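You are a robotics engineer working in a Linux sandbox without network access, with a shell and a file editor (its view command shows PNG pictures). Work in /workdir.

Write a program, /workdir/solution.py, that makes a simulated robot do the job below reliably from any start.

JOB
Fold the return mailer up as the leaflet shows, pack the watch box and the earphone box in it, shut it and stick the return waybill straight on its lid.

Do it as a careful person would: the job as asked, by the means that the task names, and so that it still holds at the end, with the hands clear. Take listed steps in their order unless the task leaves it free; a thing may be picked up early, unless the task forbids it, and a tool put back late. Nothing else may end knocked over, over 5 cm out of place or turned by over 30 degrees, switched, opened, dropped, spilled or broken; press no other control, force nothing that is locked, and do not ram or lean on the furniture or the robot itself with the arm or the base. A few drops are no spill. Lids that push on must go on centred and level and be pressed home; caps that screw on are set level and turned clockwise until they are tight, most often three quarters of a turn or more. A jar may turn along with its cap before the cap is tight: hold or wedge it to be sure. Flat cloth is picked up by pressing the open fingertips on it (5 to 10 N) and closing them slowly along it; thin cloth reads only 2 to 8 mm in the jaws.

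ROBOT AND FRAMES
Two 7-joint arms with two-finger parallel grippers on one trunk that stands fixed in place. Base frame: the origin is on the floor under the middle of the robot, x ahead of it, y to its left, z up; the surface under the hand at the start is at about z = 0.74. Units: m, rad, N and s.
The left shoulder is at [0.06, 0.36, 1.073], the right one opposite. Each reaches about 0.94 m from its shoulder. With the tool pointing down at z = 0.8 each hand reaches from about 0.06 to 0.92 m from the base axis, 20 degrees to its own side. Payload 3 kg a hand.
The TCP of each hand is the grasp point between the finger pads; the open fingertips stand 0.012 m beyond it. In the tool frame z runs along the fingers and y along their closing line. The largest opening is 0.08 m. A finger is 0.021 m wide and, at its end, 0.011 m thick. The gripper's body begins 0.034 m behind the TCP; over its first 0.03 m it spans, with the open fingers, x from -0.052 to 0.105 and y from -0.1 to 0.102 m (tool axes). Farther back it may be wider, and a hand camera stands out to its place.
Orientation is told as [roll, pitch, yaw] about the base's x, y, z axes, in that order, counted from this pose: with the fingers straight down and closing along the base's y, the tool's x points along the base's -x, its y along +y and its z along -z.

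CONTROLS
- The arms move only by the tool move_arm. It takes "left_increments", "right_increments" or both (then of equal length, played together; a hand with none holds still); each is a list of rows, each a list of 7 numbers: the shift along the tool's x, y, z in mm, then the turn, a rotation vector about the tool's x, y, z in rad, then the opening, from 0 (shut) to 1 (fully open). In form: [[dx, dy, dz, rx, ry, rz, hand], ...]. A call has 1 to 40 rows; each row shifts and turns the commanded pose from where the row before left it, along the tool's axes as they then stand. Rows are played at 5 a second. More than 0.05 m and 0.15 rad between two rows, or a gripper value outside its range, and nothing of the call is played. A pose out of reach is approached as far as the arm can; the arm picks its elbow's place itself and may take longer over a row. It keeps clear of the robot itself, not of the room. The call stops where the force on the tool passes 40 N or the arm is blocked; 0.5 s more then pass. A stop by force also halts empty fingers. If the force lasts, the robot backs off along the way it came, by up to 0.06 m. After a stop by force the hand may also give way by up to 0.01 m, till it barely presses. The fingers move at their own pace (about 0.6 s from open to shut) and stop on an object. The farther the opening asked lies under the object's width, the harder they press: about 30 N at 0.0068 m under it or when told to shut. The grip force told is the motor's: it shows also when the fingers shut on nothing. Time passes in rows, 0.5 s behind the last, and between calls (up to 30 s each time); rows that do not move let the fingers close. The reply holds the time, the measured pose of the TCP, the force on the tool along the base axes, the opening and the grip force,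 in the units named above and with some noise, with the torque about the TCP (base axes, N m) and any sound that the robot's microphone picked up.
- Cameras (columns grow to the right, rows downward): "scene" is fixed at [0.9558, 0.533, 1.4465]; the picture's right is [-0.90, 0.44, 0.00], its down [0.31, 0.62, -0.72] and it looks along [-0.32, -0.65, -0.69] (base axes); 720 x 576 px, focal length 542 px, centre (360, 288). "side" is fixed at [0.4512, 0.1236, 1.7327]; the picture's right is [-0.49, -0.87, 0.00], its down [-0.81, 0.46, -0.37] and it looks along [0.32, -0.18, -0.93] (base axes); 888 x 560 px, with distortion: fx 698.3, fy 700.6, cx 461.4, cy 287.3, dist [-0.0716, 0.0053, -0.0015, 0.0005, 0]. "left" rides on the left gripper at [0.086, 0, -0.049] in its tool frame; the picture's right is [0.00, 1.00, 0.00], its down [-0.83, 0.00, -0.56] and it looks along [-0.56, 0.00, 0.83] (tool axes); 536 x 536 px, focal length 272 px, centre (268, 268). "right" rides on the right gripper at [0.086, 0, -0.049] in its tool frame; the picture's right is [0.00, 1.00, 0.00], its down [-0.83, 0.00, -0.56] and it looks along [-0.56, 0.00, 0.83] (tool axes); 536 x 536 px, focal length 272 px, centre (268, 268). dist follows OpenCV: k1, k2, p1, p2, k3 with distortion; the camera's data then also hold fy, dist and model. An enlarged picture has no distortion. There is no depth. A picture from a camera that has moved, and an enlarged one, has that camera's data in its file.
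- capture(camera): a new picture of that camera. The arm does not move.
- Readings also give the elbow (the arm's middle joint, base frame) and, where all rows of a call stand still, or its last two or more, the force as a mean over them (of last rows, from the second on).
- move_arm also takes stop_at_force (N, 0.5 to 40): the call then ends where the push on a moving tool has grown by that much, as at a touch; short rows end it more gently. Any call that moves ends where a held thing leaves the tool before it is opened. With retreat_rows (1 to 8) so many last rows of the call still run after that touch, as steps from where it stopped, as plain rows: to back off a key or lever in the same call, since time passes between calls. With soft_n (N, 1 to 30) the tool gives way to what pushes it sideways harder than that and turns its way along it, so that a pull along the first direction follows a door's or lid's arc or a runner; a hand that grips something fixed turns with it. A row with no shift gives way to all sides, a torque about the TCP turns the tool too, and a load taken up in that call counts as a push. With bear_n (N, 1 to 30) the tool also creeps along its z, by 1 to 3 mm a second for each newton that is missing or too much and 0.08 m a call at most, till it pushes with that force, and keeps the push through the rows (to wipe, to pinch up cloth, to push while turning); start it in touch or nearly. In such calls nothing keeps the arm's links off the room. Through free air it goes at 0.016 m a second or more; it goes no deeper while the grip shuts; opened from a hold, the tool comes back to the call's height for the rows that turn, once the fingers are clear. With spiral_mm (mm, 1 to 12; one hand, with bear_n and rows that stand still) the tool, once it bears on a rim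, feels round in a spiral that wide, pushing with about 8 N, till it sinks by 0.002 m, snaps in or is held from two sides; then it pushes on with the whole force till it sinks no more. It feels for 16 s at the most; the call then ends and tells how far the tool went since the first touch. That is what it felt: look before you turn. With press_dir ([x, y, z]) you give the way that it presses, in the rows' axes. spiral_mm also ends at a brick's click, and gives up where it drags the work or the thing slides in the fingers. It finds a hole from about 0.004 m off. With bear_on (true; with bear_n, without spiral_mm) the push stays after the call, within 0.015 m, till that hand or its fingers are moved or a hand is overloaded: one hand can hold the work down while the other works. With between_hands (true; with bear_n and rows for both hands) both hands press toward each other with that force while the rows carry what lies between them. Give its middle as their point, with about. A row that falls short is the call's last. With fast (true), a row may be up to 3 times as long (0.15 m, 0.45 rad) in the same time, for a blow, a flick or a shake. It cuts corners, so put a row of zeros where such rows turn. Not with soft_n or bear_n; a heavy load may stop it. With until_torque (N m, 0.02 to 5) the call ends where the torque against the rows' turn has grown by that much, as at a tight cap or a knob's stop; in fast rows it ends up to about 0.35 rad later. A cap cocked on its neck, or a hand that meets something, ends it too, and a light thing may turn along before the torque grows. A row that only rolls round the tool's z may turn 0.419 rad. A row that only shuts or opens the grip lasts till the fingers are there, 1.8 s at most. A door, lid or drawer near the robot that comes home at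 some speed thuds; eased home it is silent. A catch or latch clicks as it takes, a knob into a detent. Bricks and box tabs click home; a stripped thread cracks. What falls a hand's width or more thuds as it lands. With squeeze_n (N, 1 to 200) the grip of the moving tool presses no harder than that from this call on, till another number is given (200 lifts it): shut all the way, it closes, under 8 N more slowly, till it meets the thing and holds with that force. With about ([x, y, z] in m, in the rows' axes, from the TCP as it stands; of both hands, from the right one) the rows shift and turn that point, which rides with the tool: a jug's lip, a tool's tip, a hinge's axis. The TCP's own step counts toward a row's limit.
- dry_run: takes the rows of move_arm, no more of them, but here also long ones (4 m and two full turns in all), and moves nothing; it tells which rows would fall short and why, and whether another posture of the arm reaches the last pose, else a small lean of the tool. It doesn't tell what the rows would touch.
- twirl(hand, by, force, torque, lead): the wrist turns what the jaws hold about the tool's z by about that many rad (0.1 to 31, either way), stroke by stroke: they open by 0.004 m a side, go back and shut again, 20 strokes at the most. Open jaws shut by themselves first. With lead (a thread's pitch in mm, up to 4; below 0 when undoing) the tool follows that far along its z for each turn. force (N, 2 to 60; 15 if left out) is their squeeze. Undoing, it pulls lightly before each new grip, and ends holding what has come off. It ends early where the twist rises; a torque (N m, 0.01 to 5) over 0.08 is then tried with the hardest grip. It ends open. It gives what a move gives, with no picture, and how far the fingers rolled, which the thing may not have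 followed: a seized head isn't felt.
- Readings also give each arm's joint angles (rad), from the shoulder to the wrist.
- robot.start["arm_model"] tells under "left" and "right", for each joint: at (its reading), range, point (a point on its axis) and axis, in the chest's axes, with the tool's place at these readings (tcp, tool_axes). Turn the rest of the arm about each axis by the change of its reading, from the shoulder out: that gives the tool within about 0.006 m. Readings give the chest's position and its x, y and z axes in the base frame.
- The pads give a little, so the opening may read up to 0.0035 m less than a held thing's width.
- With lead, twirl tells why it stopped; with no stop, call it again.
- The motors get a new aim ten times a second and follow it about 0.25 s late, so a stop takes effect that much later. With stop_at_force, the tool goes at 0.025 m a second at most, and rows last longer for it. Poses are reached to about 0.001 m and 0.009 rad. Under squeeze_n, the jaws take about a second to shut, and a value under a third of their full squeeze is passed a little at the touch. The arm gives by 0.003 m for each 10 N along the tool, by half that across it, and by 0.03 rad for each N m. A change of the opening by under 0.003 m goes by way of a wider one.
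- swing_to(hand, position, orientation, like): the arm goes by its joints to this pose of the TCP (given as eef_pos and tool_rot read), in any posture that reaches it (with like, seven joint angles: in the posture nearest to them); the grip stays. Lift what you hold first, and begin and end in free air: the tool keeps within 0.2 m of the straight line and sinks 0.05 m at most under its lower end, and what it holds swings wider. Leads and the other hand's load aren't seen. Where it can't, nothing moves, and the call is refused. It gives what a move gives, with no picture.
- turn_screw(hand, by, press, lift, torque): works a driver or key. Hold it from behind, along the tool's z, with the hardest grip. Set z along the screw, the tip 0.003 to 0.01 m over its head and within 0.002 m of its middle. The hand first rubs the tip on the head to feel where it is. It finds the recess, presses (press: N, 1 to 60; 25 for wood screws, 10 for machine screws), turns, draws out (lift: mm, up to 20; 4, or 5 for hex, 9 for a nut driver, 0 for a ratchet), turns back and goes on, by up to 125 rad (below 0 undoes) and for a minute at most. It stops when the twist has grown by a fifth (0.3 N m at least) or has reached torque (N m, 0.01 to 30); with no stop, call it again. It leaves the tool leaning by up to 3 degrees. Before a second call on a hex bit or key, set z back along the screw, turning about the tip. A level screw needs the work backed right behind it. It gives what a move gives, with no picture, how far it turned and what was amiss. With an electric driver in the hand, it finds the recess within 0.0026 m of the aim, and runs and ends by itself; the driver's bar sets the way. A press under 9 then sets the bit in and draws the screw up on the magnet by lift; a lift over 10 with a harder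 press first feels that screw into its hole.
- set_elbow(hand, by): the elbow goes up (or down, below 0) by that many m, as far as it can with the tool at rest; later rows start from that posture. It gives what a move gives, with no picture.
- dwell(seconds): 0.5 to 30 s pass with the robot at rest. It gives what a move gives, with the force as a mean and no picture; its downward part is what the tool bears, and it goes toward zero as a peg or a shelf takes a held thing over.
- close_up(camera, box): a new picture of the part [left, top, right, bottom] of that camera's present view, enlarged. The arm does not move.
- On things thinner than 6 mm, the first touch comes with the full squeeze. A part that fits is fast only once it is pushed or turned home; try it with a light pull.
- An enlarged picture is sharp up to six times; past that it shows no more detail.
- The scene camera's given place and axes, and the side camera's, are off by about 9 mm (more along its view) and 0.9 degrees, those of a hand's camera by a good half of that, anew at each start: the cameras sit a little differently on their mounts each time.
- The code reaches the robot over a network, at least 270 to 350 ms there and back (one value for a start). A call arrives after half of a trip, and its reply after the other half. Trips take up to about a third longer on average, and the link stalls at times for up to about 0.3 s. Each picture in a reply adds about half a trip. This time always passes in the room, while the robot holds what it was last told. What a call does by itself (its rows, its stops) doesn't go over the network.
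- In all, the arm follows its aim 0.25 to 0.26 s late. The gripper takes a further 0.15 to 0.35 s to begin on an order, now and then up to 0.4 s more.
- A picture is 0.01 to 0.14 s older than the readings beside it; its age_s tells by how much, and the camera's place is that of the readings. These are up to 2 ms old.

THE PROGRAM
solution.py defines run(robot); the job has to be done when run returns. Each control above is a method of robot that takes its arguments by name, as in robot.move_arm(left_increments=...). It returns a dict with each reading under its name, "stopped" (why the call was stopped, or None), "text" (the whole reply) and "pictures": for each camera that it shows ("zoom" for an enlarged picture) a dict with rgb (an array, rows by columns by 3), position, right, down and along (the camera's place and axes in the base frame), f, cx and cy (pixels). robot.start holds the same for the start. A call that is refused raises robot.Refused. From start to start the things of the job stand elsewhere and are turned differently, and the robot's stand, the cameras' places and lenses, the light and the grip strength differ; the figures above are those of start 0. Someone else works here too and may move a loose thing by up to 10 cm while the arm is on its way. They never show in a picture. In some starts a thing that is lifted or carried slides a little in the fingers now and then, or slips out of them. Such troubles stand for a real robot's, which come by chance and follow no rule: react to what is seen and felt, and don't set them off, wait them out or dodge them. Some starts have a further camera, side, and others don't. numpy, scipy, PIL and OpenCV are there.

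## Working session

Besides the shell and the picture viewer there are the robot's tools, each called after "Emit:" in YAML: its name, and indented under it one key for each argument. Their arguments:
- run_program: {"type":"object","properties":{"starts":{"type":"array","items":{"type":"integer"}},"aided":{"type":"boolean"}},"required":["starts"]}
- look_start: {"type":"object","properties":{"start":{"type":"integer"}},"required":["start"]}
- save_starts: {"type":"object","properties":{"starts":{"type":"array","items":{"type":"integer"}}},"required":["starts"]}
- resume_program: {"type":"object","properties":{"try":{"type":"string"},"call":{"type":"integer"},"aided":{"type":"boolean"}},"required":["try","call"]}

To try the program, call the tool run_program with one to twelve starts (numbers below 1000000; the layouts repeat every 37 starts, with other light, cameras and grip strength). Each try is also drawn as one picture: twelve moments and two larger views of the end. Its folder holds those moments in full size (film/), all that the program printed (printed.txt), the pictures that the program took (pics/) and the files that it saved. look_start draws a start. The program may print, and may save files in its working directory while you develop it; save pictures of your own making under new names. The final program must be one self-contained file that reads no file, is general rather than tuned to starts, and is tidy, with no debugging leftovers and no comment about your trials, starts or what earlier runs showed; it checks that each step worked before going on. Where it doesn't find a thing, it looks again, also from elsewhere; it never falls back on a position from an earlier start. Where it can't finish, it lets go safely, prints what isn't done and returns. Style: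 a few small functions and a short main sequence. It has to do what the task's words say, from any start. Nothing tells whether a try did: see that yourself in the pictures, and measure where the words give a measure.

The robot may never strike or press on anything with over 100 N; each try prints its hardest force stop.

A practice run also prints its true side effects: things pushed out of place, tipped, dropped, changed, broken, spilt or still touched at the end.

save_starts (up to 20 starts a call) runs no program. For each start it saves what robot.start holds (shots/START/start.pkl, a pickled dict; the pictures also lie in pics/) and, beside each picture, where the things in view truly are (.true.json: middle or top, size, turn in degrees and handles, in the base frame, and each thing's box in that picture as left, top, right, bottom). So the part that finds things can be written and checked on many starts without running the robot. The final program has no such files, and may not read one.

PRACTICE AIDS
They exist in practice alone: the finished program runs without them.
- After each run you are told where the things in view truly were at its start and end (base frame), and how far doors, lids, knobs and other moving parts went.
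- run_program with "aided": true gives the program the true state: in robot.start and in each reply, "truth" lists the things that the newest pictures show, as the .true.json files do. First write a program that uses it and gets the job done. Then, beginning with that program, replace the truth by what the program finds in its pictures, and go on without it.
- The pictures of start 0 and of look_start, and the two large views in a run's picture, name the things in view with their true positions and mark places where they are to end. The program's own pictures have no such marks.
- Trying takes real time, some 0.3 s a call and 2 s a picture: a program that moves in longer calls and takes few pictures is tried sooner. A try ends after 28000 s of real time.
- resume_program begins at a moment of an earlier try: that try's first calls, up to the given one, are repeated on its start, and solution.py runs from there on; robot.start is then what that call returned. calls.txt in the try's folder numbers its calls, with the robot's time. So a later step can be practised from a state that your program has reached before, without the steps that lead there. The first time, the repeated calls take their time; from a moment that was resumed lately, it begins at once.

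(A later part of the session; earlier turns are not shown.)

```bash
cd /workdir; cat src/d_job.py src/e_fold.py
```

```text
class Job:
    """What is known of the things, the frame by which a hand holds the mailer, and the way to put back what a hand carries."""

    def __init__(self, robot):
        self.bot = Bot(robot)
        self.eyes = Eyes(self.bot)
        self.mailer = Mailer('mailer', ('card', 'table'))
        self.waybill = Thing('waybill', ('white', 'dark', 'table'), (60, 102, 0), z=FEEDER)
        self.boxes = [Thing('earphone box', ('white', 'table'), (85, 52, 18)), Thing('watch box', ('blue', 'table'), (125, 50, 19))]
        self.edge, self.held, self.load = None, None, {}


def park(job, vantage=VANTAGES[0]):
    """Take the free hands to where their cameras see the mailer."""
    bot, frame, (ahead, out, height, azimuth, lean) = job.bot, job.mailer.frame, vantage
    poses = {side: (np.array([np.clip(frame.x + ahead, 520, 640), frame.y - side * out, TABLE + height]), hand(-side * azimuth, lean), 80, None)
             for side in NAME if side not in job.load and not (job.held and job.held.side == side)}
    paths = {side: [pose] for side, pose in poses.items() if np.linalg.norm(pose[0] - bot.aim[side][0]) > 25}
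    if paths:
        bot.go(paths, 270)
    for side in paths:
        rest = bot.arm[side].solve(np.array(REST), *bot.aim[side], 30)[0]
        if abs(bot.read(side, 'joint angles') - rest).max() > 0.6:
            bot.swing(side, rest)


def find(job, thing, folds=()):
    """Where a thing is now; if it doesn't show, look from elsewhere."""
    for vantage in VANTAGES:
        park(job, vantage)
        job.eyes.look()
        if job.eyes.track(thing, folds):
            return thing.frame
    raise Trouble(f'the {thing.name} is nowhere to be seen')


def approach(job, thing, paths, height):
    """Go to the starts of the paths and make sure that the thing is still where they expect it."""
    job.bot.go(paths, height)
    if job.eyes.moved(thing):
        raise Trouble(f'the {thing.name} has been moved')


def bring(job, side, plan, height):
    """Take a load to the start of a path that is planned on the mailer, and follow the mailer if it gets moved."""
    for _ in range(3):
        path = plan(find(job, job.mailer))
        job.bot.go({side: path}, height)
        if not job.eyes.moved(job.mailer):
            return path
    raise Trouble('the mailer does not stay in place')


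def survey(job):
    """Find the blank, calibrate the cameras on it, then find the table's edge and the other things."""
    eyes, mailer, looks = job.eyes, job.mailer, []
    mailer.state = Match(eyes.views, mailer).search((560, 0), (240, 330), np.arange(-180, 180, 10), 15)
    for vantage in VANTAGES[1::-1]:
        park(job, vantage)
        looks.append(eyes.look())
    if not eyes.track(mailer) or not eyes.calibrate(looks, mailer):
        raise Trouble('the blank does not show in one place')
    job.edge = table_edge(eyes.near(), mailer.frame.y)
    for thing in job.boxes + [job.waybill]:
        thing.state.update(Match(sum(looks, []), thing).search((640, mailer.frame.y), (320, 560), np.arange(-180, 0, 15)))
        find(job, thing)


def beyond_back(job, points):
    """How far some points reach into the back of the table, where the leaflet leans."""
    return (points[..., 0] - 0.3 * (points[..., 2] - TABLE)).max(-1) - job.edge - DEPTH


def crowding(job, points):
    """A cost for each set of points, by how near it comes to the feeder, the boxes and the back of the table."""
    feeder = Thing('feeder', (), (120, 150, FEEDER))
    feeder.put(job.waybill.frame.moved((0, 20, 0)))
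    cost = 5 * (20 - feeder.distance(points)).clip(0) + 5 * beyond_back(job, points).clip(0)
    return cost + sum((12 - box.distance(points)).clip(0) for box in job.boxes if not box.state.get('z'))


def awkwardness(job, side, waypoint):
    """A cost for a hand's pose low over the table, by what it comes near and by the arm's reach."""
    position, axes, _, _ = waypoint
    reach = np.linalg.norm(job.bot.arm[side].outward(position))
    return 3 * crowding(job, position + HAND_OUTLINE @ axes.T) + 20 * max(reach - 750, 0) + 8 * max(330 - reach, 0)


def find_way(job, x, span, room=((0, 0),)):
    """The least crowded way for the mailer to a square place at x, with y in a span and some room about it."""
    start, outline = find(job, job.mailer), job.mailer.outline()
    for thing in job.boxes + [job.waybill]:
        job.eyes.track(thing)
    grid = np.array([(x + ahead, y, TABLE) for ahead in range(-90, 201, 10) for y in range(-240, 241, 10) if x + ahead > job.edge + 50])
    twist = wrap(-90 - start.yaw)
    yaws = start.yaw + np.linspace(0, twist, 7 + int(abs(twist) / 12))[1:]
    costs, steps, choices = cdist([start.origin], grid, 'sqeuclidean') / 300, cdist(grid, grid, 'sqeuclidean') / 300, []
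    for yaw in yaws:
        choices.append(costs.argmin(0))
        total = costs.min(0) + crowding(job, grid[:, None] + outline @ turn(Z, yaw).T) + (grid[:, 0] + 170 * abs(cos(yaw)) - 740).clip(0)
        costs = total[:, None] + steps
    total += crowding(job, grid[:, None] + slab(room, 0, 0) @ turn(Z, -90).T)
    total += 30 * (abs(grid[:, 0] - x) + abs(grid[:, 1] - grid[:, 1].clip(*span))) + 40 * ((grid[:, 1] - np.mean(span)) / np.ptp(span)) ** 2
    cells = [total.argmin()]
    for choice in choices[:0:-1]:
        cells.insert(0, choice[cells[0]])
    return [start] + [Frame(*grid[cell, :2], yaw) for cell, yaw in zip(cells, yaws)]


def nearer_hand(frame):
    return LEFT if frame.y > 0 else RIGHT


def hold_front(frame, angle, lift=0, rows=None, gap=0, tool=None):
    """The pose whose jaws lie about the front wall when that stands at an angle."""
    point = [82, -61.5 - 51 * cos(angle), 1.5 + 51 * sin(angle) + lift]
    return frame.pose(point, turn(X, 90 - (tool or angle)) @ hand(0, -12), gap, (0, 0, 0), rows)


def hold(job, side, ahead=(), inset=0):
    """Have the front wall in a hand's jaws. It is taken anew if it has shifted in them, or if the arm's posture doesn't suit the path ahead."""
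    bot = job.bot
    if job.held and (job.held.side != side or bot.follow(side, bot.samples(side, ahead))[1] < 0.1
                     or shift(job.held, find(job, job.mailer).on(side).moved((-inset, 0, 0))) > 10):
        let_go(job)
    if not job.held:
        frame, angle = find(job, job.mailer).on(side).moved((-inset, 0, 0)), job.mailer.state['front']
        steep = np.clip(angle + 14, 62, 89)
        around = hold_front(frame, angle, -1, 5, 60, steep)
        over = raised(around, 45)
        path = [(over[0] - 45 * frame.axes[:, 1], *over[1:]), over, around, hold_front(frame, angle, -1, 2, 30, steep),
                hold_front(frame, steep, rows=4), stay(3), hold_front(frame, 89, 1, 4), hold_front(frame, 89)]
        approach(job, job.mailer, {side: path + list(ahead)}, 150)
        bot.move({side: path})
        job.held, job.mailer.state['front'] = frame, 89
    if not 1.2 < bot.width(side) < 5:
        raise Trouble('the front wall is not in the jaws')


def carry(job, side, way, ahead=(), angle=89):
    """Draw the mailer by its front wall along a way, unless it is about at the way's end."""
    path = [hold_front(place.on(side), angle, 2) for place in way[1:]] + [hold_front(way[-1].on(side), angle)]
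    if shift(way[0], way[-1]) > 16 or angle != 89:
        hold(job, side, path + list(ahead))
        job.bot.move({side: path}, step=18)
        job.held, job.mailer.state['front'] = way[-1].on(side), angle
        job.mailer.put(job.held)


def let_go(job):
    if job.held:
        side, job.held = job.held.side, None
        position = job.bot.aim[side][0]
        job.bot.move({side: [stay(3, 50), (position + 35 * Z, None, None, None), (position + 60 * Z - 45 * X, None, None, None)]})


def back_off(job):
    """Put down what the hands carry, open them, and draw each back along its fingers and away from the other."""
    bot, held, job.held = job.bot, job.held, None
    for side in (-held.side, held.side) if held else NAME:
        with suppress(Trouble):
            if held and side == held.side and bot.width(side) > 1.2:
                bot.move({side: [hold_front(held, 80, 3)]}, step=15)
            if side in job.load:
                bot.visit(side, job.load.pop(side), 110)
        position, axes = bot.aim[side]
        back = position - 80 * axes[:, 2]
        with suppress(Trouble):
            if position[2] < TABLE + 255:
                path = [stay(3, min(80, bot.width(side) + 25)), (back, None, None, 6), (back + (0, -50 * side, 20), None, None, 3)]
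                bot.move({side: path}, squeeze_n=200)


def press_down(frame, x, y, axes, gap=80):
    """Waypoints from over the card till the fingertips press on it."""
    spot = (-10 * np.sign(axes[2, 0]), 0, 12)
    return [frame.pose((x, y, z), axes, gap, spot, rows) for z, rows in ((40, None), (10, 3), (-4, 10))] + [stay(2)]


def slide_blank(job, way):
    """Cage the flat blank between two fingers, in opposite corners of its side flaps, and slide it along a way."""
    middle = way[len(way) // 2].yaw
    facing = 180 * (sin(middle) > 0)

    def finger(diagonal, side, place, out, z, rows=None):
        flip = -1 if cos(middle + facing + 90 + 35 * diagonal - 30 * side) < -0.4 else 1
        corner, axes = (173 + 0.7 * out, -side * diagonal * (74 + out), z), hand(35 * side * diagonal - 90 * flip, 0, -5 * flip)
        return Frame(place.x, place.y, place.yaw + facing, side).pose(corner, axes, 80, (0, -45 * flip, 12), rows)

    def cost(diagonal):
        poses = [(side, finger(diagonal, side, place, 5, 0)) for side in NAME for place in way]
        return max(awkwardness(job, side, pose) for side, pose in poses) - diagonal * np.clip(way[-1].yaw - way[0].yaw, -20, 20)
    at, rows = partial(finger, min((1, -1), key=cost)), [int(shift(*pair) / 6) + 1 for pair in zip(way, way[1:])]
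    down = {side: [at(side, way[0], *step) for step in ((10, 45), (10, 20), (10, 0.8, 8), (0, 0.8, 3))] for side in NAME}
    along = {side: [at(side, place, 0, 0.8, count) for place, count in zip(way[1:], rows)]
             + [at(side, way[-1], 10, z, 3) for z in (2, 100)] for side in NAME}
    approach(job, job.mailer, {side: down[side] + along[side] for side in NAME}, 150)
    job.bot.move(down)
    job.bot.move(along)
    job.mailer.put(way[-1])


def bring_to_edge(job):
    """Slide the blank till it lies square, with its front wall jutting out over the table's edge."""
    for _ in range(6):
        way = find_way(job, job.edge + 90, (-130, 90), job.mailer.outline()[:, :2] + (0, np.clip(435 - job.edge, 0, 70)))
        frame = way[0]
        if max(job.edge + 65, 368) < frame.x < job.edge + 101 and abs(wrap(frame.yaw + 90)) < 6 and abs(frame.y - way[-1].y) < 25:
            return frame
        slide_blank(job, [place for place in way if abs(place.yaw - frame.yaw) < 52])
    raise Trouble('the blank does not get to the edge')


def raise_front_wall(job):
    """Lift the jutting wall with a finger while the other hand holds the base down."""
    frame = bring_to_edge(job)
    side = -nearer_hand(frame)

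    def finger(point, rows=None):
        return frame.on(side).pose(point, hand(90, 30), 0, (10, 0, 12), rows)

    def under(angle, rows=None):
        edge = np.array([60, -61.5 - 63 * cos(angle) - 1.5 * sin(angle), 1.5 + 63 * sin(angle) - 1.5 * cos(angle)])
        slope = max(angle, 60)
        return finger(edge + 18 * np.array([0, cos(slope), -sin(slope)]), rows)
    press = press_down(frame.on(-side), 60, 22, hand(-90, 30))
    reach = [finger((60, -140, 90)), finger((60, -137, 30)), finger((60, -134, 0), 3), under(-6, 5)]
    lift = [under(angle) for angle in range(0, 101, 5)] + [stay(4)] + [under(angle) for angle in range(85, 30, -10)]
    approach(job, job.mailer, {-side: press, side: reach + lift}, 150)
    job.bot.move({-side: press, side: reach})
    job.bot.move({side: lift + [finger((60, -135, 35)), reach[0]]})
    job.bot.move({-side: [raised(press[0], 60)]})


def raise_back_wall(job):
    """Draw the blank back on the table. One hand pins the back wall while the other swings the base up."""
    bot, way = job.bot, find_way(job, np.clip(525, job.edge + 75, job.edge + 160), (-130, 80))
    pins = {side: press_down(way[-1].on(-side), 90, 104, hand(90, -22, 15), 0) for side in NAME}
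    cramped = {side: max(420 - np.linalg.norm(bot.arm[side].outward(hold_front(way[0].on(side), 89)[0])), 0) for side in NAME}
    side = min(NAME, key=lambda side: awkwardness(job, -side, pins[side][-2]) + 5 * cramped[side] - side * way[-1].y / 10)
    place, pin = way[-1].on(side), pins[side]

    def swung(angle):
        position, axes, gap, _ = hold_front(place, 80 + 0.38 * angle, 123 * sin(angle) + 2)
        return position + place.axes @ Y * (123 - 123 * cos(angle)), axes, gap, None
    up, down = [swung(angle) for angle in range(4, 89, 4)] + [stay(3)], [swung(angle) for angle in range(82, 9, -8)]
    bend = [hold_front(place, 82, 12), hold_front(place, 82, 0, 5, 4.5), stay(3, 0)] + [hold_front(place, angle) for angle in range(90, 126, 7)] + [stay(15), hold_front(place, 80)]
    carry(job, side, way, up + down + bend, 80)
    approach(job, job.mailer, {-side: pin}, 150)
    bot.move({-side: pin})
    NOTE(bot, 'pinned')
    bot.move({side: up + down[:5]})
    bot.move({-side: [raised(pin[0], -20, 3), raised(pin[0], 160)]})
    bot.move({side: down[5:] + bend})


def work_way(job, side):
    """The way to a place where the hands reach, and have room for, one side of the mailer."""
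    x = np.clip(525 if side == LEFT else 545, job.edge + 75, job.edge + 225 + 15 * side)
    return find_way(job, x, (-80 if x > 520 else -50, 80) if side == LEFT else (-100, 90 + 1.5 * (x - 495)), SIDE_ROOM * (side == RIGHT))


def overbend_back_wall(job):
    """Card keeps a good half of a bend, so the back wall is pressed far over to make it stand upright."""
    carry(job, job.held.side if job.held else RIGHT, work_way(job, LEFT))
    let_go(job)
    bot, frame, start = job.bot, find(job, job.mailer, {'front': 68}), job.mailer.state['back']

    def behind(angle, reach=218, off=0, rows=None):
        point = (35, 61.5 + reach * cos(angle) + off * sin(angle), 1.5 + reach * sin(angle) - off * cos(angle))
        lean = np.interp(angle, (40, 110, 132, 150), (-22, 5, 40, 36))
        return frame.pose(point, hand(-90, lean), 0, (10, 0, 12), rows)
    press = press_down(frame.on(LEFT), 210, 0, hand(0, -12))
    over = [raised(behind(start - 5, 262), 90), behind(start - 5, 262), behind(start - 3, 238), behind(start + 3, 226)]
    over += [behind(angle) for angle in np.linspace(start + 8, 125, 18)]
    flat = [behind(angle, reach, 2, 3) for angle, reach in ((131, 190), (135, 150), (139, 110), (142, 80), (146, 58))]
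    away = [behind(146, 58, 2, 2), behind(138, 60, 6), behind(125, 120, 15), behind(110, 200, 15), behind(100, 230, 15), behind(80, 290)]
    approach(job, job.mailer, {LEFT: press, RIGHT: over + flat + away}, 230)
    bot.move({LEFT: press})
    bot.move({RIGHT: over + flat})
    bot.move({RIGHT: [behind(160, 54, 2, 6), stay(3)]})
    NOTE(bot, 'flat')
    bot.wait(4)
    bot.move({RIGHT: away})
    bot.move({LEFT: [raised(press[0], 130)]})


def lifting(frame, side):
    """How the other hand lifts the mailer for work on one side. Till the first side is locked the base sags, so the hand leans back."""
    return [hold_front(frame.on(-side), *step) for step in (((70, 0), (58, 100)) if side == LEFT else ((89, 130),))]


def fold_ears(job, side):
    """Hook the back ear from under the wing, then push both ears in with the back of a finger."""
    way = work_way(job, side)
    carry(job, -side, way, lifting(way[-1], side))
    hold(job, -side, lifting(job.mailer.frame, side))
    bot, frame = job.bot, find(job, job.mailer).on(side)

    def around(angle, reach, off):
        return np.array([100 + reach * cos(angle) + off * sin(angle), 61.5 - reach * sin(angle) + off * cos(angle), 0])

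    def front(angle, out=0):
        return frame.pose(around(angle, 42, 11) * [1, -1, 1] + (out, 0, 38), hand(-90, -10, -10), 80, (0, 45, 12))

    def hook(angle, out=0, back=6):
        azimuth, lean, tilt, gap, reach = (np.interp(angle, (-35, 0, 90), values) for values in (
            (255, 215, 145), (35, 52, 46), (-5, 3, 15), (80, 80, 51), (50, 50, 40)))
        return frame.pose(around(angle, reach, 3) + (out, back, 45), hand(azimuth, lean, tilt), gap, (0, gap / 2, 8))

    def back(angle, out=0):
        sunk, azimuth = (np.interp(angle, (60, 150), values) for values in ((0, 6), (-74, -86)))
        return frame.pose(around(angle, 42, 11) + (out, sunk, 37), hand(azimuth, -28), 80, (0, 45, 12))

    bot.visit(side, [raised(hook(-35, 45, 14), 50), hook(-35, 20, 14), hook(-35, 0, 14)] + [hook(angle) for angle in range(-30, 91, 10)]
              + [stay(4)] + [hook(angle) for angle in range(75, 20, -15)] + [hook(25, 30), raised(hook(25, 75, -60), 60)], 90)
    NOTE(bot, 'hooked')
    bot.visit(side, [raised(front(-22), 50)] + [front(angle) for angle in range(-22, 159, 10)] + [stay(8)]
              + [front(angle) for angle in range(145, 60, -10)] + [front(60, 45)], 100)
    bot.visit(side, [raised(back(25, 45), 35), back(25, 30)] + [back(angle) for angle in range(25, 156, 10)] + [stay(8)]
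              + [back(angle) for angle in range(145, 60, -10)] + [back(60, 35), raised(back(70, 110), 55)], 60)


def raise_side_wall(job, side):
    """The other hand lifts the mailer by its front wall so that a finger gets under the side flap."""
    hold(job, -side, lifting(job.mailer.frame, side))
    bot, frame = job.bot, find(job, job.mailer).on(side)

    def under(angle, out=0, up=0, rows=None):
        slope = max(angle, 42)
        edge = np.array([103.3 + 130 * cos(angle) + 1.5 * sin(angle), -5, 1.5 + 130 * sin(angle) - 1.5 * cos(angle)])
        axes = hand(180 - 25 * max(angle - 30, 0) / 60, 48)
        return frame.pose(edge - 20 * np.array([cos(slope), 0, sin(slope)]) + (out, 0, up), axes, 0, (10, 0, 12), rows)
    if side == LEFT:
        reach = [under(28, 60), under(28, 15, rows=5)]
        lower = [(66, 50, under(28, rows=4)), (74, 0, under(28, rows=8)), (89, 0, under(32, rows=4))]
    else:
        reach = [under(0, 50, 110), under(0, 0, 112, 5)]
        lower = [(89, 120 * (1 - angle / 48), under(angle, 0, 120 * (1 - angle / 48), 3)) for angle in range(0, 49, 12)]
    fold = [under(angle) for angle in range(36 if side == LEFT else 52, 95, 4)] + [stay(4)]
    fold += [under(angle) for angle in range(85, 35, -9)] + [under(40, 35, 20)]
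    bot.go({side: reach + fold}, 100)
    bot.move({-side: lifting(job.held, side) + [stay(2)]}, step=14)
    bot.move({side: reach})
    bot.move({-side: [hold_front(job.held, angle, up, pose[3]) for angle, up, pose in lower], side: [pose for *_, pose in lower]})
    NOTE(bot, 'on finger')
    bot.move({side: fold})
    bot.clicks = 0


def nudge_back_wall(job, frame, angle=89):
    """Jolts let the back wall sink open: set it upright again."""
    def behind(angle, reach=222, rows=None):
        point = (62, 63 + reach * cos(angle), 1.5 + reach * sin(angle))
        return frame.pose(point, hand(-90, -15 * (reach > 250), -15), 0, (10, 0, 12), rows)
    job.bot.visit(frame.side, [behind(58, 300), behind(58), behind(72, rows=4), behind(angle, rows=12), stay(3),
                               behind(angle - 8, rows=6), behind(angle - 10, 290)], 285)
    NOTE(job.bot, 'nudged')


def roll_side_wall(job, side):
    """One finger wraps the flap over and down, the other backs the outer wall."""
    hold(job, -side)
    bot, frame, state = job.bot, find(job, job.mailer).on(side), job.mailer.state
    if side == LEFT:
        nudge_back_wall(job, frame)

    def finger(x, z, gap, tilt, rows=None):
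        return frame.pose((x, -4, z), hand(-90, -6, tilt), gap, (0, gap / 2, 12), rows)
    upright = [finger(x, z, 10, -22) for x, z in ((250, 100), (246, 74), (226, 58))]
    upright += [finger(116 + 108 * cos(angle), 1.5 + 108 * sin(angle), np.interp(angle, (48, 72), (10, 45)), -20) for angle in range(30, 91, 6)]
    over = [finger(x, z, 45, tilt, 2) for x, z, tilt in ((104, 108, -17), (92, 104, -20), (80, 98, -23), (72, 88, -25), (67, 76, -25))]
    curled = [finger(*step, 4) for step in ((150, 120, 80, -42), (112, 92, 80, -42), (92, 97, 72, -42), (76, 92, 60, -38), (67, 76, 45, -25))]
    down = [finger(x, z, gap, tilt, 3) for x, z, gap, tilt in (
        (66, 64, 45, -22), (67, 52, 42, -16), (73, 40, 35, -10), (82, 32, 26, -6), (89, 30, 18, -3))]
    bot.visit(side, (curled if state.get(('inner', side), 0) > 35 else upright + over) + [stay(2)] + down + [stay(2), astride(frame, 30, 4, 18)], 110)
    state.update({('outer', side): 50, ('top', side): 46, ('inner', side): 60})
    NOTE(bot, 'down')
    seat_tabs(bot, frame)


def astride(frame, z, rows, gap=0, x=0, y=0):
    return frame.pose((100 + x, y - 4, z), hand(-90), gap, rows=rows)


def seat_tabs(bot, frame):
    """Squeeze the double wall flat. Then, with the fingers light on it, rub the palm on it till its tabs click into the base."""
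    at = partial(astride, frame)
    crease, press = [at(30, 4), stay(9)], [stay(6, 0), at(12, 8), stay(4)]
    rub = [at(10, 3, 0, *shift) for shift in ((1.5, 0), (-1.5, 0), (0, 3), (0, -3), (0, 0))] + [stay(4)]
    ease = [at(30, 4), stay(4, 14)]
    for squeeze, path in ((30, crease), (6, press), (6, rub), (6, ease + press), (6, rub), (30, crease), (9, ease + press), (9, rub)):
        if not bot.clicks:
            bot.move({frame.side: path}, squeeze_n=squeeze)
            NOTE(bot, f'pressed {squeeze} {frame.local(bot.pose(frame.side)[0])[2] - 12:.1f} grip {bot.read(frame.side, "gripper_force")}')
    bot.move({frame.side: [at(26, 3), stay(4, 30), at(30, 3, 30), at(80, None, 30), at(125, None, 30, 80), stay(5)]}, squeeze_n=200)


def locked(job, side):
    if job.bot.clicks:
        folds = {'outer': 90, 'top': 79, 'inner': 101, 'front ear': 90, 'back ear': 90}
        job.mailer.state.update({(fold, side): angle for fold, angle in folds.items()}, back=84)
    return job.bot.clicks > 0
```

```bash
cd /workdir; cat src/f_shut.py src/m.py src/z_dev.py; cat mk
```

```text
def make_room(job, box):
    """Take the tray to where the hands can get at its lid, and where the left arm passes that on its way to a box."""
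    x, shoulder = max(505, job.edge + 55), job.bot.arm[LEFT].points[1]
    lane = np.interp(x + 95, (shoulder[0], box.frame.x), (shoulder[1], box.frame.y))
    carry(job, LEFT, find_way(job, x, (-150, np.clip(lane - 270, -135, 40 - 4.5 * (x - 505))), rim(oblong(380, 300))))
    let_go(job)


def drop_path(frame, layer):
    """The first box goes on the base and the second across it, with the hand tilted clear of the lid."""
    point, azimuth, tilt = (((0, 5, 31), -90, 0), ((0, -7, 69), 180, -25))[layer]
    *onward, drop = [frame.pose(at, hand(azimuth, 0, tilt * part), 0, (0, 0, 9))
                     for at, part in (((-280, -5, 65), 0), ((-190, -35, 110), 0.6), ((0, -22, 110), 1), (point, 1))]
    return onward + [raised(drop, 15, 5), raised(drop, 0, 4), stay(2)]


def fetch_path(job, box):
    """Down on a box with the left hand, up and out beside the tray; the hand faces the way that suits it better."""
    def path(azimuth):
        around = place.pose((0, 0, 7), hand(azimuth), 80, rows=6)
        x, y, _ = job.mailer.frame.local(around[0])
        lifted = [(position, around[1], 0, 6) for position in (around[0] + 50 * Z, job.mailer.frame.point((min(x, -280), y, 70)))]
        return [raised(around, 70), around, stay(4, 0)] + lifted + drop_path(job.mailer.frame, job.boxes.index(box))
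    place = find(job, box)
    return min(map(path, (0, 180)), key=lambda path: awkwardness(job, LEFT, path[1]) / 100 - job.bot.best_posture(LEFT, path)[0])


def draw_nearer(job, box, waypoint):
    """Draw a box toward the shoulder under the fingertips if it lies too far out for a grip; tells whether it did."""
    position, axes, _, _ = waypoint
    out = job.bot.arm[LEFT].outward(position)
    excess = max(np.linalg.norm(out) - 760, beyond_back(job, position + HAND_OUTLINE @ axes.T) - 5)
    if excess > 0:
        path = press_down(Frame(*position[:2], 0, z=TABLE + box.size[2]), 0, 0, hand(180, -12), 20)
        near = path[-2][0] - out / out[0] * (excess + 15)
        path += [(near, None, None, 15), (near + 80 * Z, None, None, 6)]
        approach(job, box, {LEFT: path}, 270)
        job.bot.move({LEFT: path})
    return excess > 0


def pack(job, box):
    """Fetch a box with the left hand and set it in the tray."""
    if packed(job, box):
        return
    make_room(job, box)
    bot, path = job.bot, fetch_path(job, box)
    if draw_nearer(job, box, path[1]):
        path = fetch_path(job, box)
    approach(job, box, {LEFT: path}, 270)
    bot.move({LEFT: path[:3]})
    if abs(bot.width(LEFT) - box.size[1]) > 6:
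        raise Trouble(f'the {box.name} is not in the jaws')
    job.load[LEFT] = [path[3], (path[1][0] + 2 * Z, None, 0, 6), stay(4, 80)]
    bot.move({LEFT: path[3:5]})
    path = bring(job, LEFT, partial(drop_path, layer=job.boxes.index(box)), 70)
    bot.move({LEFT: path}, step=30)
    NOTE(bot, 'lowered')
    job.load.clear()
    bot.move({LEFT: [stay(4, box.size[1] + 8), (path[2][0], None, None, 6), (job.mailer.frame.point((-60, -90, 200)), None, None, None)]})


def seen_at(job, thing, frame, turns):
    """A copy of a thing where the hands' cameras show it against the card near a frame, or None."""
    copy = Thing(thing.name, (thing.colour[0], 'card', 'table'), thing.size, z=frame.origin[2] - TABLE)
    copy.put(frame)
    match = Match(job.eyes.near(), copy)
    match.settle((60, 60), turns, 6)
    DEV_PACKED(job, copy)
    return copy if match.agreement() > 0.3 else None


def packed(job, box):
    frame = find(job, job.mailer)
    inside = seen_at(job, box, frame.moved((0, 0, 3 + 18 * job.boxes.index(box))), range(-90, 90, 15))
    if inside and (abs(frame.local(inside.solids()[0])[:, :2]) < (105, 70)).all():
        box.state = inside.state
    return 'z' in box.state


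def lid_frame(frame, pitch=-4):
    """Origin on the lid's crease, z up the lid, which is pitched from upright toward the front."""
    return frame.moved((0, 66, 64.3), pitch)


def fold_tuck(job):
    """Pinch the tuck flap from above and turn it down toward the front."""
    hold(job, LEFT)
    frame = find(job, job.mailer)

    def pinch(angle, gap=0, out=0, rows=None):
        return lid_frame(frame).moved((0, 0, 120), angle).pose((55, 0, 36 + out), hand(180, 50), gap, rows=rows)
    turning = [pinch(angle) for angle in range(8, 97, 8)] + [stay(8)] + [pinch(angle) for angle in range(88, 47, -8)]
    job.bot.visit(RIGHT, [pinch(0, 60, 50), pinch(0, 60, 0, 4), stay(4, 0)] + turning + [stay(3, 40), pinch(48, 40, 50)], 285)


def fold_wing(job, side):
    """One finger wraps the wing over, the other backs the lid; a squeeze makes the fold stay."""
    hold(job, -side, inset=60 * (side == LEFT))
    frame = find(job, job.mailer).on(side)

    def finger(x, y, gap, tilt, rows=None):
        return lid_frame(frame).pose((92 + x, y, 68), hand(180, 72, tilt), gap, (0, -gap / 2, 12), rows)
    wrap = [finger(*step, 2) for step in ((44, 14, 45, 17), (43, 0, 45, 17), (40, -11, 45, 20), (33, -23, 45, 23), (24, -31, 48, 25),
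                                          (12, -36, 48, 25), (0, -37, 47, 22), (-12, -35, 42, 16), (-24, -28, 33, 10), (-30, -18, 22, 5))]
    flat = [finger(-31, -4.5, 6, 0, 4), stay(20, 0)]
    job.bot.visit(side, [finger(95, 28, 45, 17), finger(44, 28, 45, 17, 4)] + wrap + flat, 250)
    job.bot.move({side: [finger(-31, -10, 17, 0, 3)] + wrap[:4:-1] + [finger(60, -40, 60, 20, 6)]})


def shut_lid(job):
    """With a finger on the lid and one on the tuck flap, bend the flap in and lead it down behind the front wall."""
    let_go(job)
    bot, side = job.bot, nearer_hand(find(job, job.mailer))
    frame = job.mailer.frame.on(side)

    def tips(pitch, bend, back, front):
        lid = lid_frame(frame.moved((0, -min(pitch / 3, 5), 0)), pitch)
        return frame.local(lid.point((0, 1.5, 120 - back))), frame.local(lid.moved((0, 0, 120), bend).point((0, 1.5, front)))

    def astride(pitch, bend, back, rows):
        behind, ahead = tips(pitch, bend, back, 32)
        _, y, z = behind - ahead
        return frame.pose((behind + ahead) / 2, hand(0, 0, np.degrees(np.arctan2(z, y))), np.hypot(y, z), rows=rows)

    def push(pitch, rows):
        return frame.pose(tips(pitch, 90, 42, 0)[0], hand(0), 80, (0, -40, 12), rows)
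    catch = astride(6, 50, 13, 10)
    catch = [(catch[0] - 55 * catch[1][:, 2], *catch[1:]), catch, stay(2)]
    bend = [astride(*step, 4) for step in ((7, 66, 20), (8, 85, 30), (9, 102, 38), (10, 114, 42))] + [stay(2)]
    lead = [astride(pitch, 114, 42, 2) for pitch in range(14, 70, 5)] + [stay(2)]
    home = [push(70, 8), push(80, 5), push(90, 8), push(94, 4), stay(4)]
    approach(job, job.mailer, {side: catch + bend + lead + home}, 245)
    bot.move({side: catch + bend})
    NOTE(bot, 'bent')
    bot.move({side: lead})
    NOTE(bot, 'entered')
    bot.move({side: home})
    bot.move({side: [raised(home[2], 15, 5), raised(home[2], 100)]})


def scoop(place, azimuth, angle, gap, rows=None, out=0):
    """The pose whose lower finger bears the waybill's end, turned up by an angle about its first bend."""
    axes = hand(azimuth, 0, (90 - SLOPE) * cos(azimuth)) @ turn(Y, 50)
    return place.pose((0, -20 - 31 * cos(angle) - out, 31 * sin(angle)), axes, gap, (0, -np.sign(axes[2, 1]) * gap / 2, -2), rows)


def peel_path(label, azimuth):
    label = label.moved((0, 0, FEEDER))
    reach = [raised(scoop(label, azimuth, 0, 36, out=25), 30), scoop(label, azimuth, -10, 36, 3, 25), scoop(label, azimuth, -10, 36, 4)]
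    lift = [scoop(label, azimuth, angle, 36 - angle / 3, 2) for angle in np.linspace(0, SLOPE, 5)]
    peel = [scoop(label.moved(shift), azimuth, SLOPE, 0, rows) for shift, rows in (((0, -25, 50), 10), ((0, -25, 170), 6))]
    return reach + lift + [scoop(label, azimuth, SLOPE, 0, 6), stay(4)] + peel


def lay_path(frame, azimuth, amend=(np.zeros(3), np.eye(3))):
    """The amendment is a shift and a turn of the tool that make up for how the waybill sits in the jaws."""
    def held(angle, up, gap=0, rows=2, out=0):
        shift = (0, 77.5 - 4 * (1 - angle / (SLOPE + 6)) - 71 * cos(angle), 66 + 71 * sin(angle) + up)
        position, axes, _, _ = scoop(frame.moved(shift), azimuth, SLOPE, gap, out=out)
        return position + axes @ amend[0], axes @ amend[1], gap, rows
    down = [held(SLOPE + 6, 45), held(SLOPE + 6, 0, rows=6)] + [held(angle, 1) for angle in np.linspace(SLOPE, 0, 8)]
    return down + [stay(3), held(0, 1, 24, 5), held(0, 4, 24, 3, 8), held(0, 5, 24, 8, 35), held(0, 80, 24, 5, 45)]


def inspect_waybill(job):
    """Show the held waybill to the other hand's camera; gives the amendment for its lay path."""
    bot, axes = job.bot, turn(X, 30) @ hand(180)
    x, y, z = bot.aim[LEFT][0] - (35, 220, 70)
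    bot.go({RIGHT: [(np.array([x, y, z]), axes, 0, None)]}, 200)
    label = Pinched(job.waybill, Frame(x, y, 0, z=z, pitch=-60), x=51 * sin(50), y=51 * cos(50) - 2, yaw=-50)
    meant, match = label.frame, Match([view for view in job.eyes.look() if view.camera == NAME[LEFT]], label)
    match.fit(POSE, (4, 2.5, 1.5, 1))
    DEV_HELD(job, label, match)
    if match.agreement() < 0.5:
        if Match(job.eyes.views, job.waybill).agreement() > 0.6:
            job.load.clear()
            raise Trouble('the waybill has stayed on the feeder')
        label.put(meant)
    tool, back = label.jaws.axes.T @ axes, meant.axes @ label.frame.axes.T
    return (meant.origin - back @ label.frame.origin) @ tool, tool.T @ back @ tool


def stick_waybill(job):
    """Pinch the waybill's jutting end, peel it off and lay it on the lid, far end first."""
    bot, frame, label = job.bot, find(job, job.mailer), find(job, job.waybill)
    azimuth = max((0, 180), key=lambda way: min(bot.best_posture(RIGHT, path)[0] for path in (peel_path(label, way), lay_path(frame, way))))
    peel = peel_path(label, azimuth)
    approach(job, job.waybill, {RIGHT: peel}, 150)
    bot.move({RIGHT: peel[:-2]})
    NOTE(bot, 'pinched'); LAB(job, label)
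    job.load[RIGHT] = peel[:-3:-1] + [peel[-4]] + peel[-5::-1]
    bot.move({RIGHT: peel[-2:]})
    lay = bring(job, RIGHT, partial(lay_path, azimuth=azimuth, amend=inspect_waybill(job)), 190)
    LAB(job, job.mailer.frame)
    job.load.clear()
    bot.move({RIGHT: lay})
    NOTE(bot, 'laid'); LAB(job, job.mailer.frame)


def stuck(job):
    """Whether the waybill lies straight on the lid."""
    lid = find(job, job.mailer).moved((0, 0, 66))
    label = seen_at(job, job.waybill, lid, range(-30, 31, 10))
    return bool(label) and abs(wrap(label.frame.yaw - lid.yaw)) < 8 and (abs(lid.local(label.solids()[0])[:, :2]) < (95, 68)).all()


def press_waybill(job):
    """Dab along the waybill with the fingertips."""
    lid = find(job, job.mailer).moved((0, 1.5, 66))
    dabs = [lid.pose((0, y, z), hand(0), 0, rows=rows) for y in (20, 40, 0, -20, -40)
            for z, rows in ((14 + 16 * (y == -40), 2), (-4.5, 4), (-4.5, 2), (14, 2))]
    path = [raised(dabs[0], 40)] + dabs + [raised(dabs[-1], 80)]
    approach(job, job.mailer, {RIGHT: path}, 150)
    job.bot.move({RIGHT: path})
    NOTE(job.bot, 'stuck'); LAB(job, lid)


def folded(folds, share=0.75):
    """A check that the pictures show some folds near the angles at which they should rest."""
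    def check(job):
        find(job, job.mailer, folds)
        return all(job.mailer.state[fold] > share * angle for fold, angle in folds.items() if angle)
    return check


def steps(job):
    """Each step of the job as its name, its action and the check that it has worked."""
    yield 'finding the things', survey, None
    yield 'raising the front wall', raise_front_wall, folded({'front': 46})
    yield 'creasing the back wall', raise_back_wall, folded({'back': 32})
    yield 'raising the back wall', overbend_back_wall, folded({'back': 80, 'lid': 0})
    for side, name in NAME.items():
        yield f'folding the {name} ears', partial(fold_ears, side=side), folded({('front ear', side): 80, ('back ear', side): 80})
        yield f'raising the {name} wall', partial(raise_side_wall, side=side), folded({('outer', side): 42})
        yield f'locking the {name} wall', partial(roll_side_wall, side=side), partial(locked, side=side)
    for box in job.boxes:
        yield f'packing the {box.name}', partial(pack, box=box), partial(packed, box=box)
    yield 'folding the tuck flap', fold_tuck, folded({'tuck': 47})
    for side in (RIGHT, LEFT):
        yield f'folding the {NAME[side]} wing', partial(fold_wing, side=side), folded({('wing', side): 100})
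    yield 'shutting the lid', shut_lid, folded({'lid': 90, 'tuck': 88}, 0.9)
    yield 'laying the waybill on the lid', stick_waybill, None
    yield 'pressing the waybill on', press_waybill, stuck


def attempt(job, action, check):
    for _ in range(4):
        try:
            action(job)
            if not check or check(job):
                return True
        except Trouble as trouble:
            REPORT(job, trouble)
            back_off(job)
    return False


def run(robot):
    job = Job(robot)
    todo = DEV_START(job, list(steps(job)))
    while todo and DEV_STEP(job, todo[0][0]) and attempt(job, *todo[0][1:]):
        todo.pop(0)
    back_off(job)
    with suppress(Trouble):
        park(job)
    if todo:
        print('Not done:', ', '.join(name for name, _, _ in todo))
    DEV_END(job)
import pickle, base64, traceback, builtins, time as _time
_OUT = []
def print(*a):
    line = ' '.join(map(str, a)); _OUT.append(line)
    if line.startswith(('TROUBLE', 'Not done', 'FAILED', 'stopped', 'SUM')): builtins.print(line[:150])
np.set_printoptions(precision=1, suppress=True, linewidth=220)
TRUTH, SEEN, TRACKS, STATES, LOG, DEV = {}, {}, [], {}, [], {'n': 0, 't': 0, 'quiet': False}
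KEY = {'front wall': 'front', 'back wall': 'back', 'lid': 'lid', 'tuck flap': 'tuck'}
KEY.update({f'{n} {a}': (b, s) for s, n in NAME.items() for a, b in (('front ear', 'front ear'), ('back ear', 'back ear'), ('lid wing', 'wing'), ('outer wall', 'outer'), ('wall top', 'top'), ('inner wall', 'inner'))})
def short(k): return k if isinstance(k, str) else 'LR'[k[1] > 0] + k[0].replace('ront ', '').replace('ack ', '')
class Spy:
    def __init__(s, robot): s.robot, s.start, s.Refused = robot, robot.start, robot.Refused; s.note(robot.start)
    def note(s, r):
        DEV['t'] = r.get('time') or DEV['t']
        for t in r.get('truth') or []:
            n = t['name'].replace('return mailer ', ''); t['t'] = DEV['t']; TRUTH[n] = t
            if n in ('label feeder', 'watch box', 'earphone box'):
                p = np.r_[np.array(t['centre']) * 1000, t['yaw']]; old = SEEN.setdefault(n, p)
                if (np.linalg.norm(p[:3] - old[:3]) > 8 or abs((p[3] - old[3] + 90) % 180 - 90) > 8) and p[2] < 780 and t['tilt'] < 100:
                    print(f"   ~ {DEV['t']:.0f}s {n} moved", old, '->', p); SEEN[n] = p
    def __getattr__(s, name):
        def call(**k):
            DEV['n'] += 1; r = getattr(s.robot, name)(**k); s.note(r)
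            if r.get('stopped') and name != 'capture': print(f"   ! {DEV['t']:.0f}s #{DEV['n']}", r['stopped'][:200])
            if name == 'capture' and re.search('click|thud', r['text']): print(f"   > {DEV['t']:.0f}s #{DEV['n']} capture", re.search('.*(click|thud).*', r['text'])[0])
            if name != 'capture':
                extra = [l for l in r['text'].split('\n') if l.strip() and not re.match(r'(time|left_|right_|chest|stopped|truth)', l)]
                LOG.append((DEV['n'], DEV['t'], {**{a: b for a, b in r.items() if a not in ('pictures', 'text')}, 'call': name, 'args': k, 'extra': extra}))
                for l in extra:
                    if re.search('short|click|thud|crack', l) and not r.get('stopped'): print(f"   > {DEV['t']:.0f}s #{DEV['n']}", l[:260])
            return r
        return call
def angles(now=True):
    return {KEY[n]: t['now'] for n, t in TRUTH.items() if n in KEY and (not now or DEV['t'] - t['t'] < 0.01 + now)}
def NOTE(bot, tag=''):
    if 'return mailer' not in TRUTH: return
    t = TRUTH['return mailer']
    print(f"  {DEV['t']:.0f}s {tag} |", ' '.join(f'{short(k)}={v:.0f}' for k, v in angles(1e-3).items() if abs(v) > 4), '| M', np.array(t['centre']) * 1000 - [0, 0, 741], t['yaw'], t['tilt'],
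          '| F', *(np.linalg.norm(bot.force(s)).round() for s in NAME), f'w {bot.width(LEFT):.1f} {bot.width(RIGHT):.1f}')
def LAB(job, F):
    job.eyes.look()
    if 'return waybill' not in TRUTH: return
    t = TRUTH['return waybill']; print('   label', F.local(np.array(t['centre']) * 1000), t['yaw'] - F.yaw, t['tilt'], f"age {DEV['t'] - t['t']:.0f}")
    record(job.eyes, job.waybill, dict(job.waybill.state), (), 'lab', tcp=job.bot.pose(RIGHT))
def record(eyes, thing, before, folds, kind, **k):
    TRACKS.append(dict(n=DEV['n'], t=DEV['t'], views=[(v.camera, v.call, v.balls) for v in eyes.views], mounts={c: m.copy() for c, m in eyes.mounts.items()}, tables=eyes.tables, name=thing.name, colour=thing.colour, size=thing.size,
                       before=before, folds=folds, after=dict(thing.state), truth=dict(TRUTH), kind=kind, **k))
def miss(thing):
    t = TRUTH.get({'mailer': 'return mailer', 'waybill': 'return waybill'}.get(thing.name, thing.name))
    if not t: return None
    per = 360 if thing.name == 'mailer' else 180
    return np.array([thing.state['x'] - t['centre'][0] * 1000, thing.state['y'] - t['centre'][1] * 1000, (thing.state['yaw'] - t['yaw'] + per / 2) % per - per / 2])
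_track, _moved, _view = Eyes.track, Eyes.moved, Eyes.view
def dev_view(eyes, camera, picture):
    v = _view(eyes, camera, picture); DEV[camera] = v.call = DEV.get(camera, -1) + 1; v.balls = np.vstack([eyes.bot.follow(side, None)[2][0] for side in NAME]); return v
def dev_track(eyes, thing, folds=()):
    before, t0 = dict(thing.state), _time.process_time(); ok = _track(eyes, thing, folds); record(eyes, thing, before, folds, 'track', ok=ok); e = miss(thing)
    if e is None:
        if folds or not ok: print(f"  {DEV['t']:.0f}s see {thing.name}", ok, np.array([thing.state[k] for k in POSE]), ' '.join(f'{short(k)}={v:.0f}' for k, v in thing.state.items() if k in Mailer.PANELS))
        return ok
    A = angles(8) if thing.name == 'mailer' else {}
    bad = ' '.join(f'{short(k)}={thing.state.get(k, 0):.0f}/{v:.0f}' for k, v in A.items() if abs(thing.state.get(k, 0) - v) > 9 or k in folds)
    if folds or not ok or abs(e).max() > 2.5: print(f"  {DEV['t']:.0f}s see {thing.name}", '' if ok else 'NOT FOUND', 'err', e, bad, f'cpu {_time.process_time() - t0:.1f}')
    if CHEAT and (abs(e).max() > 5 or not ok) and not thing.state.get('z', 0) % 75:
        print('   CHEAT pose'); ok = True
        for k, d in zip(POSE, e): thing.state[k] -= d
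    for k, v in A.items():
        if CHEAT and abs(thing.state.get(k, 0) - v) > 18: print('   CHEAT', short(k), round(thing.state.get(k, 0)), v); thing.state[k] = v
    return ok
def dev_moved(eyes, thing):
    before = dict(thing.state); m = _moved(eyes, thing); record(eyes, thing, before, (), 'moved', ok=m); e = miss(thing)
    if e is not None:
        true = np.hypot(*e[:2]) + 2 * abs(e[2])
        if m or true > 9: print(f"  {DEV['t']:.0f}s moved? {thing.name}", m, 'true', e)
        if CHEAT and (m and true < 8 or not m and true > 16): print('   CHEAT moved'); return not m
    return m
Eyes.view, Eyes.track, Eyes.moved = dev_view, dev_track, dev_moved
def REPORT(job, trouble):
    print(f"TROUBLE {DEV['t']:.0f}s #{DEV['n']}", trouble, [f'{f.name}:{f.lineno}' for f in traceback.extract_tb(trouble.__traceback__)][1:]); NOTE(job.bot, 'at trouble')
    DEV['troubles'] = DEV.get('troubles', 0) + 1
    if DEV['troubles'] > MAX_TROUBLES: raise Stop()
def DEV_PACKED(job, inside): print('   packed?', inside.name, job.mailer.frame.local(inside.frame.origin), round(inside.frame.yaw - job.mailer.frame.yaw), round(Match(job.eyes.near(), inside).agreement(), 2), 'err', miss(inside))
def DEV_HELD(job, label, match):
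    t = TRUTH.get('return waybill'); record(job.eyes, label, dict(label.state), (), 'held', tcp=job.bot.pose(RIGHT))
    print('   held', np.array([label.state[k] for k in POSE]) - (39.1, 30.8, -50), round(match.agreement(), 2), *(['true', label.jaws.local(np.array(t['centre']) * 1000) - (39.1, 30.8, 0), t['yaw'], t['tilt']] if t else []))
class Stop(Exception): pass
def DEV_START(job, todo):
    if RESUME:
        for t, s in zip([job.mailer, job.waybill] + job.boxes, RESUME['things']): t.state = s
        job.edge, job.held = RESUME['edge'], RESUME['held'] and Frame(*RESUME['held']); job.bot.aim, job.bot.gap = RESUME['aim'], RESUME['gap']
        job.eyes.mounts, job.eyes.tables, job.eyes.moment = RESUME['mounts'], RESUME['tables'], None
        todo = todo[[n for n, _, _ in todo].index(RESUME['step']):]
    return todo
def DEV_STEP(job, name):
    print(f"== {DEV['t']:.0f}s #{DEV['n']} {name}", *([np.array([job.mailer.state[k] for k in POSE]), job.edge] if job.edge else []))
    h = job.held
    STATES[DEV['n']] = dict(step=name, things=[dict(t.state) for t in [job.mailer, job.waybill] + job.boxes], edge=job.edge, held=h and (h.x, h.y, h.yaw, h.side), aim=dict(job.bot.aim), gap=dict(job.bot.gap),
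                            mounts={c: m.copy() for c, m in job.eyes.mounts.items()}, tables=job.eyes.tables, model=job.bot.robot.start['arm_model'])
    if name == STOP_AT: raise Stop()
    return True
def DEV_END(job): NOTE(job.bot, 'end')
def dev_run(robot):
    if RESUME: robot.start.setdefault('arm_model', RESUME['model']); robot.start['pictures'] = {}; DEV['n'] = RESUME['n']
    try: _run(Spy(robot))
    except Stop: print('stopped')
    finally: pickle.dump(dict(tracks=TRACKS, states=STATES, log=LOG), open('dev.pkl', 'wb')); open('dev.txt', 'w').write('\n'.join(_OUT) + '\n')
#!/usr/bin/env python3
"""mk [cheat=1] [stop='name'] [troubles=6] [resume=run:call]"""
import sys,glob,pickle,base64,subprocess
o=dict(a.split('=',1) for a in sys.argv[1:]); W='/workdir/'
s=''.join(open(f).read() for f in sorted(glob.glob(W+'src/[a-y]_*.py'))+[W+'src/m.py',W+'src/z_dev.py'])
r='None'
if 'resume' in o:
    run,n=o['resume'].split(':'); st=pickle.load(open(glob.glob(W+f'runs/{run}/dev.pkl')[0],'rb'))['states'][int(n)]; st['n']=int(n); print('resume at',st['step'])
    r=f"pickle.loads(base64.b64decode({base64.b64encode(pickle.dumps(st))!r}))"
s+=f"CHEAT, STOP_AT, MAX_TROUBLES, RESUME = {int(o.get('cheat',0))}, {o.get('stop')!r}, {int(o.get('troubles',99))}, {r}\n_run, run = run, dev_run\n"
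if 'probe' in o: s+=open(o['probe']).read()
open(W+'solution.py','w').write(s); subprocess.run([sys.executable,'-c','import solution'],cwd=W)
```

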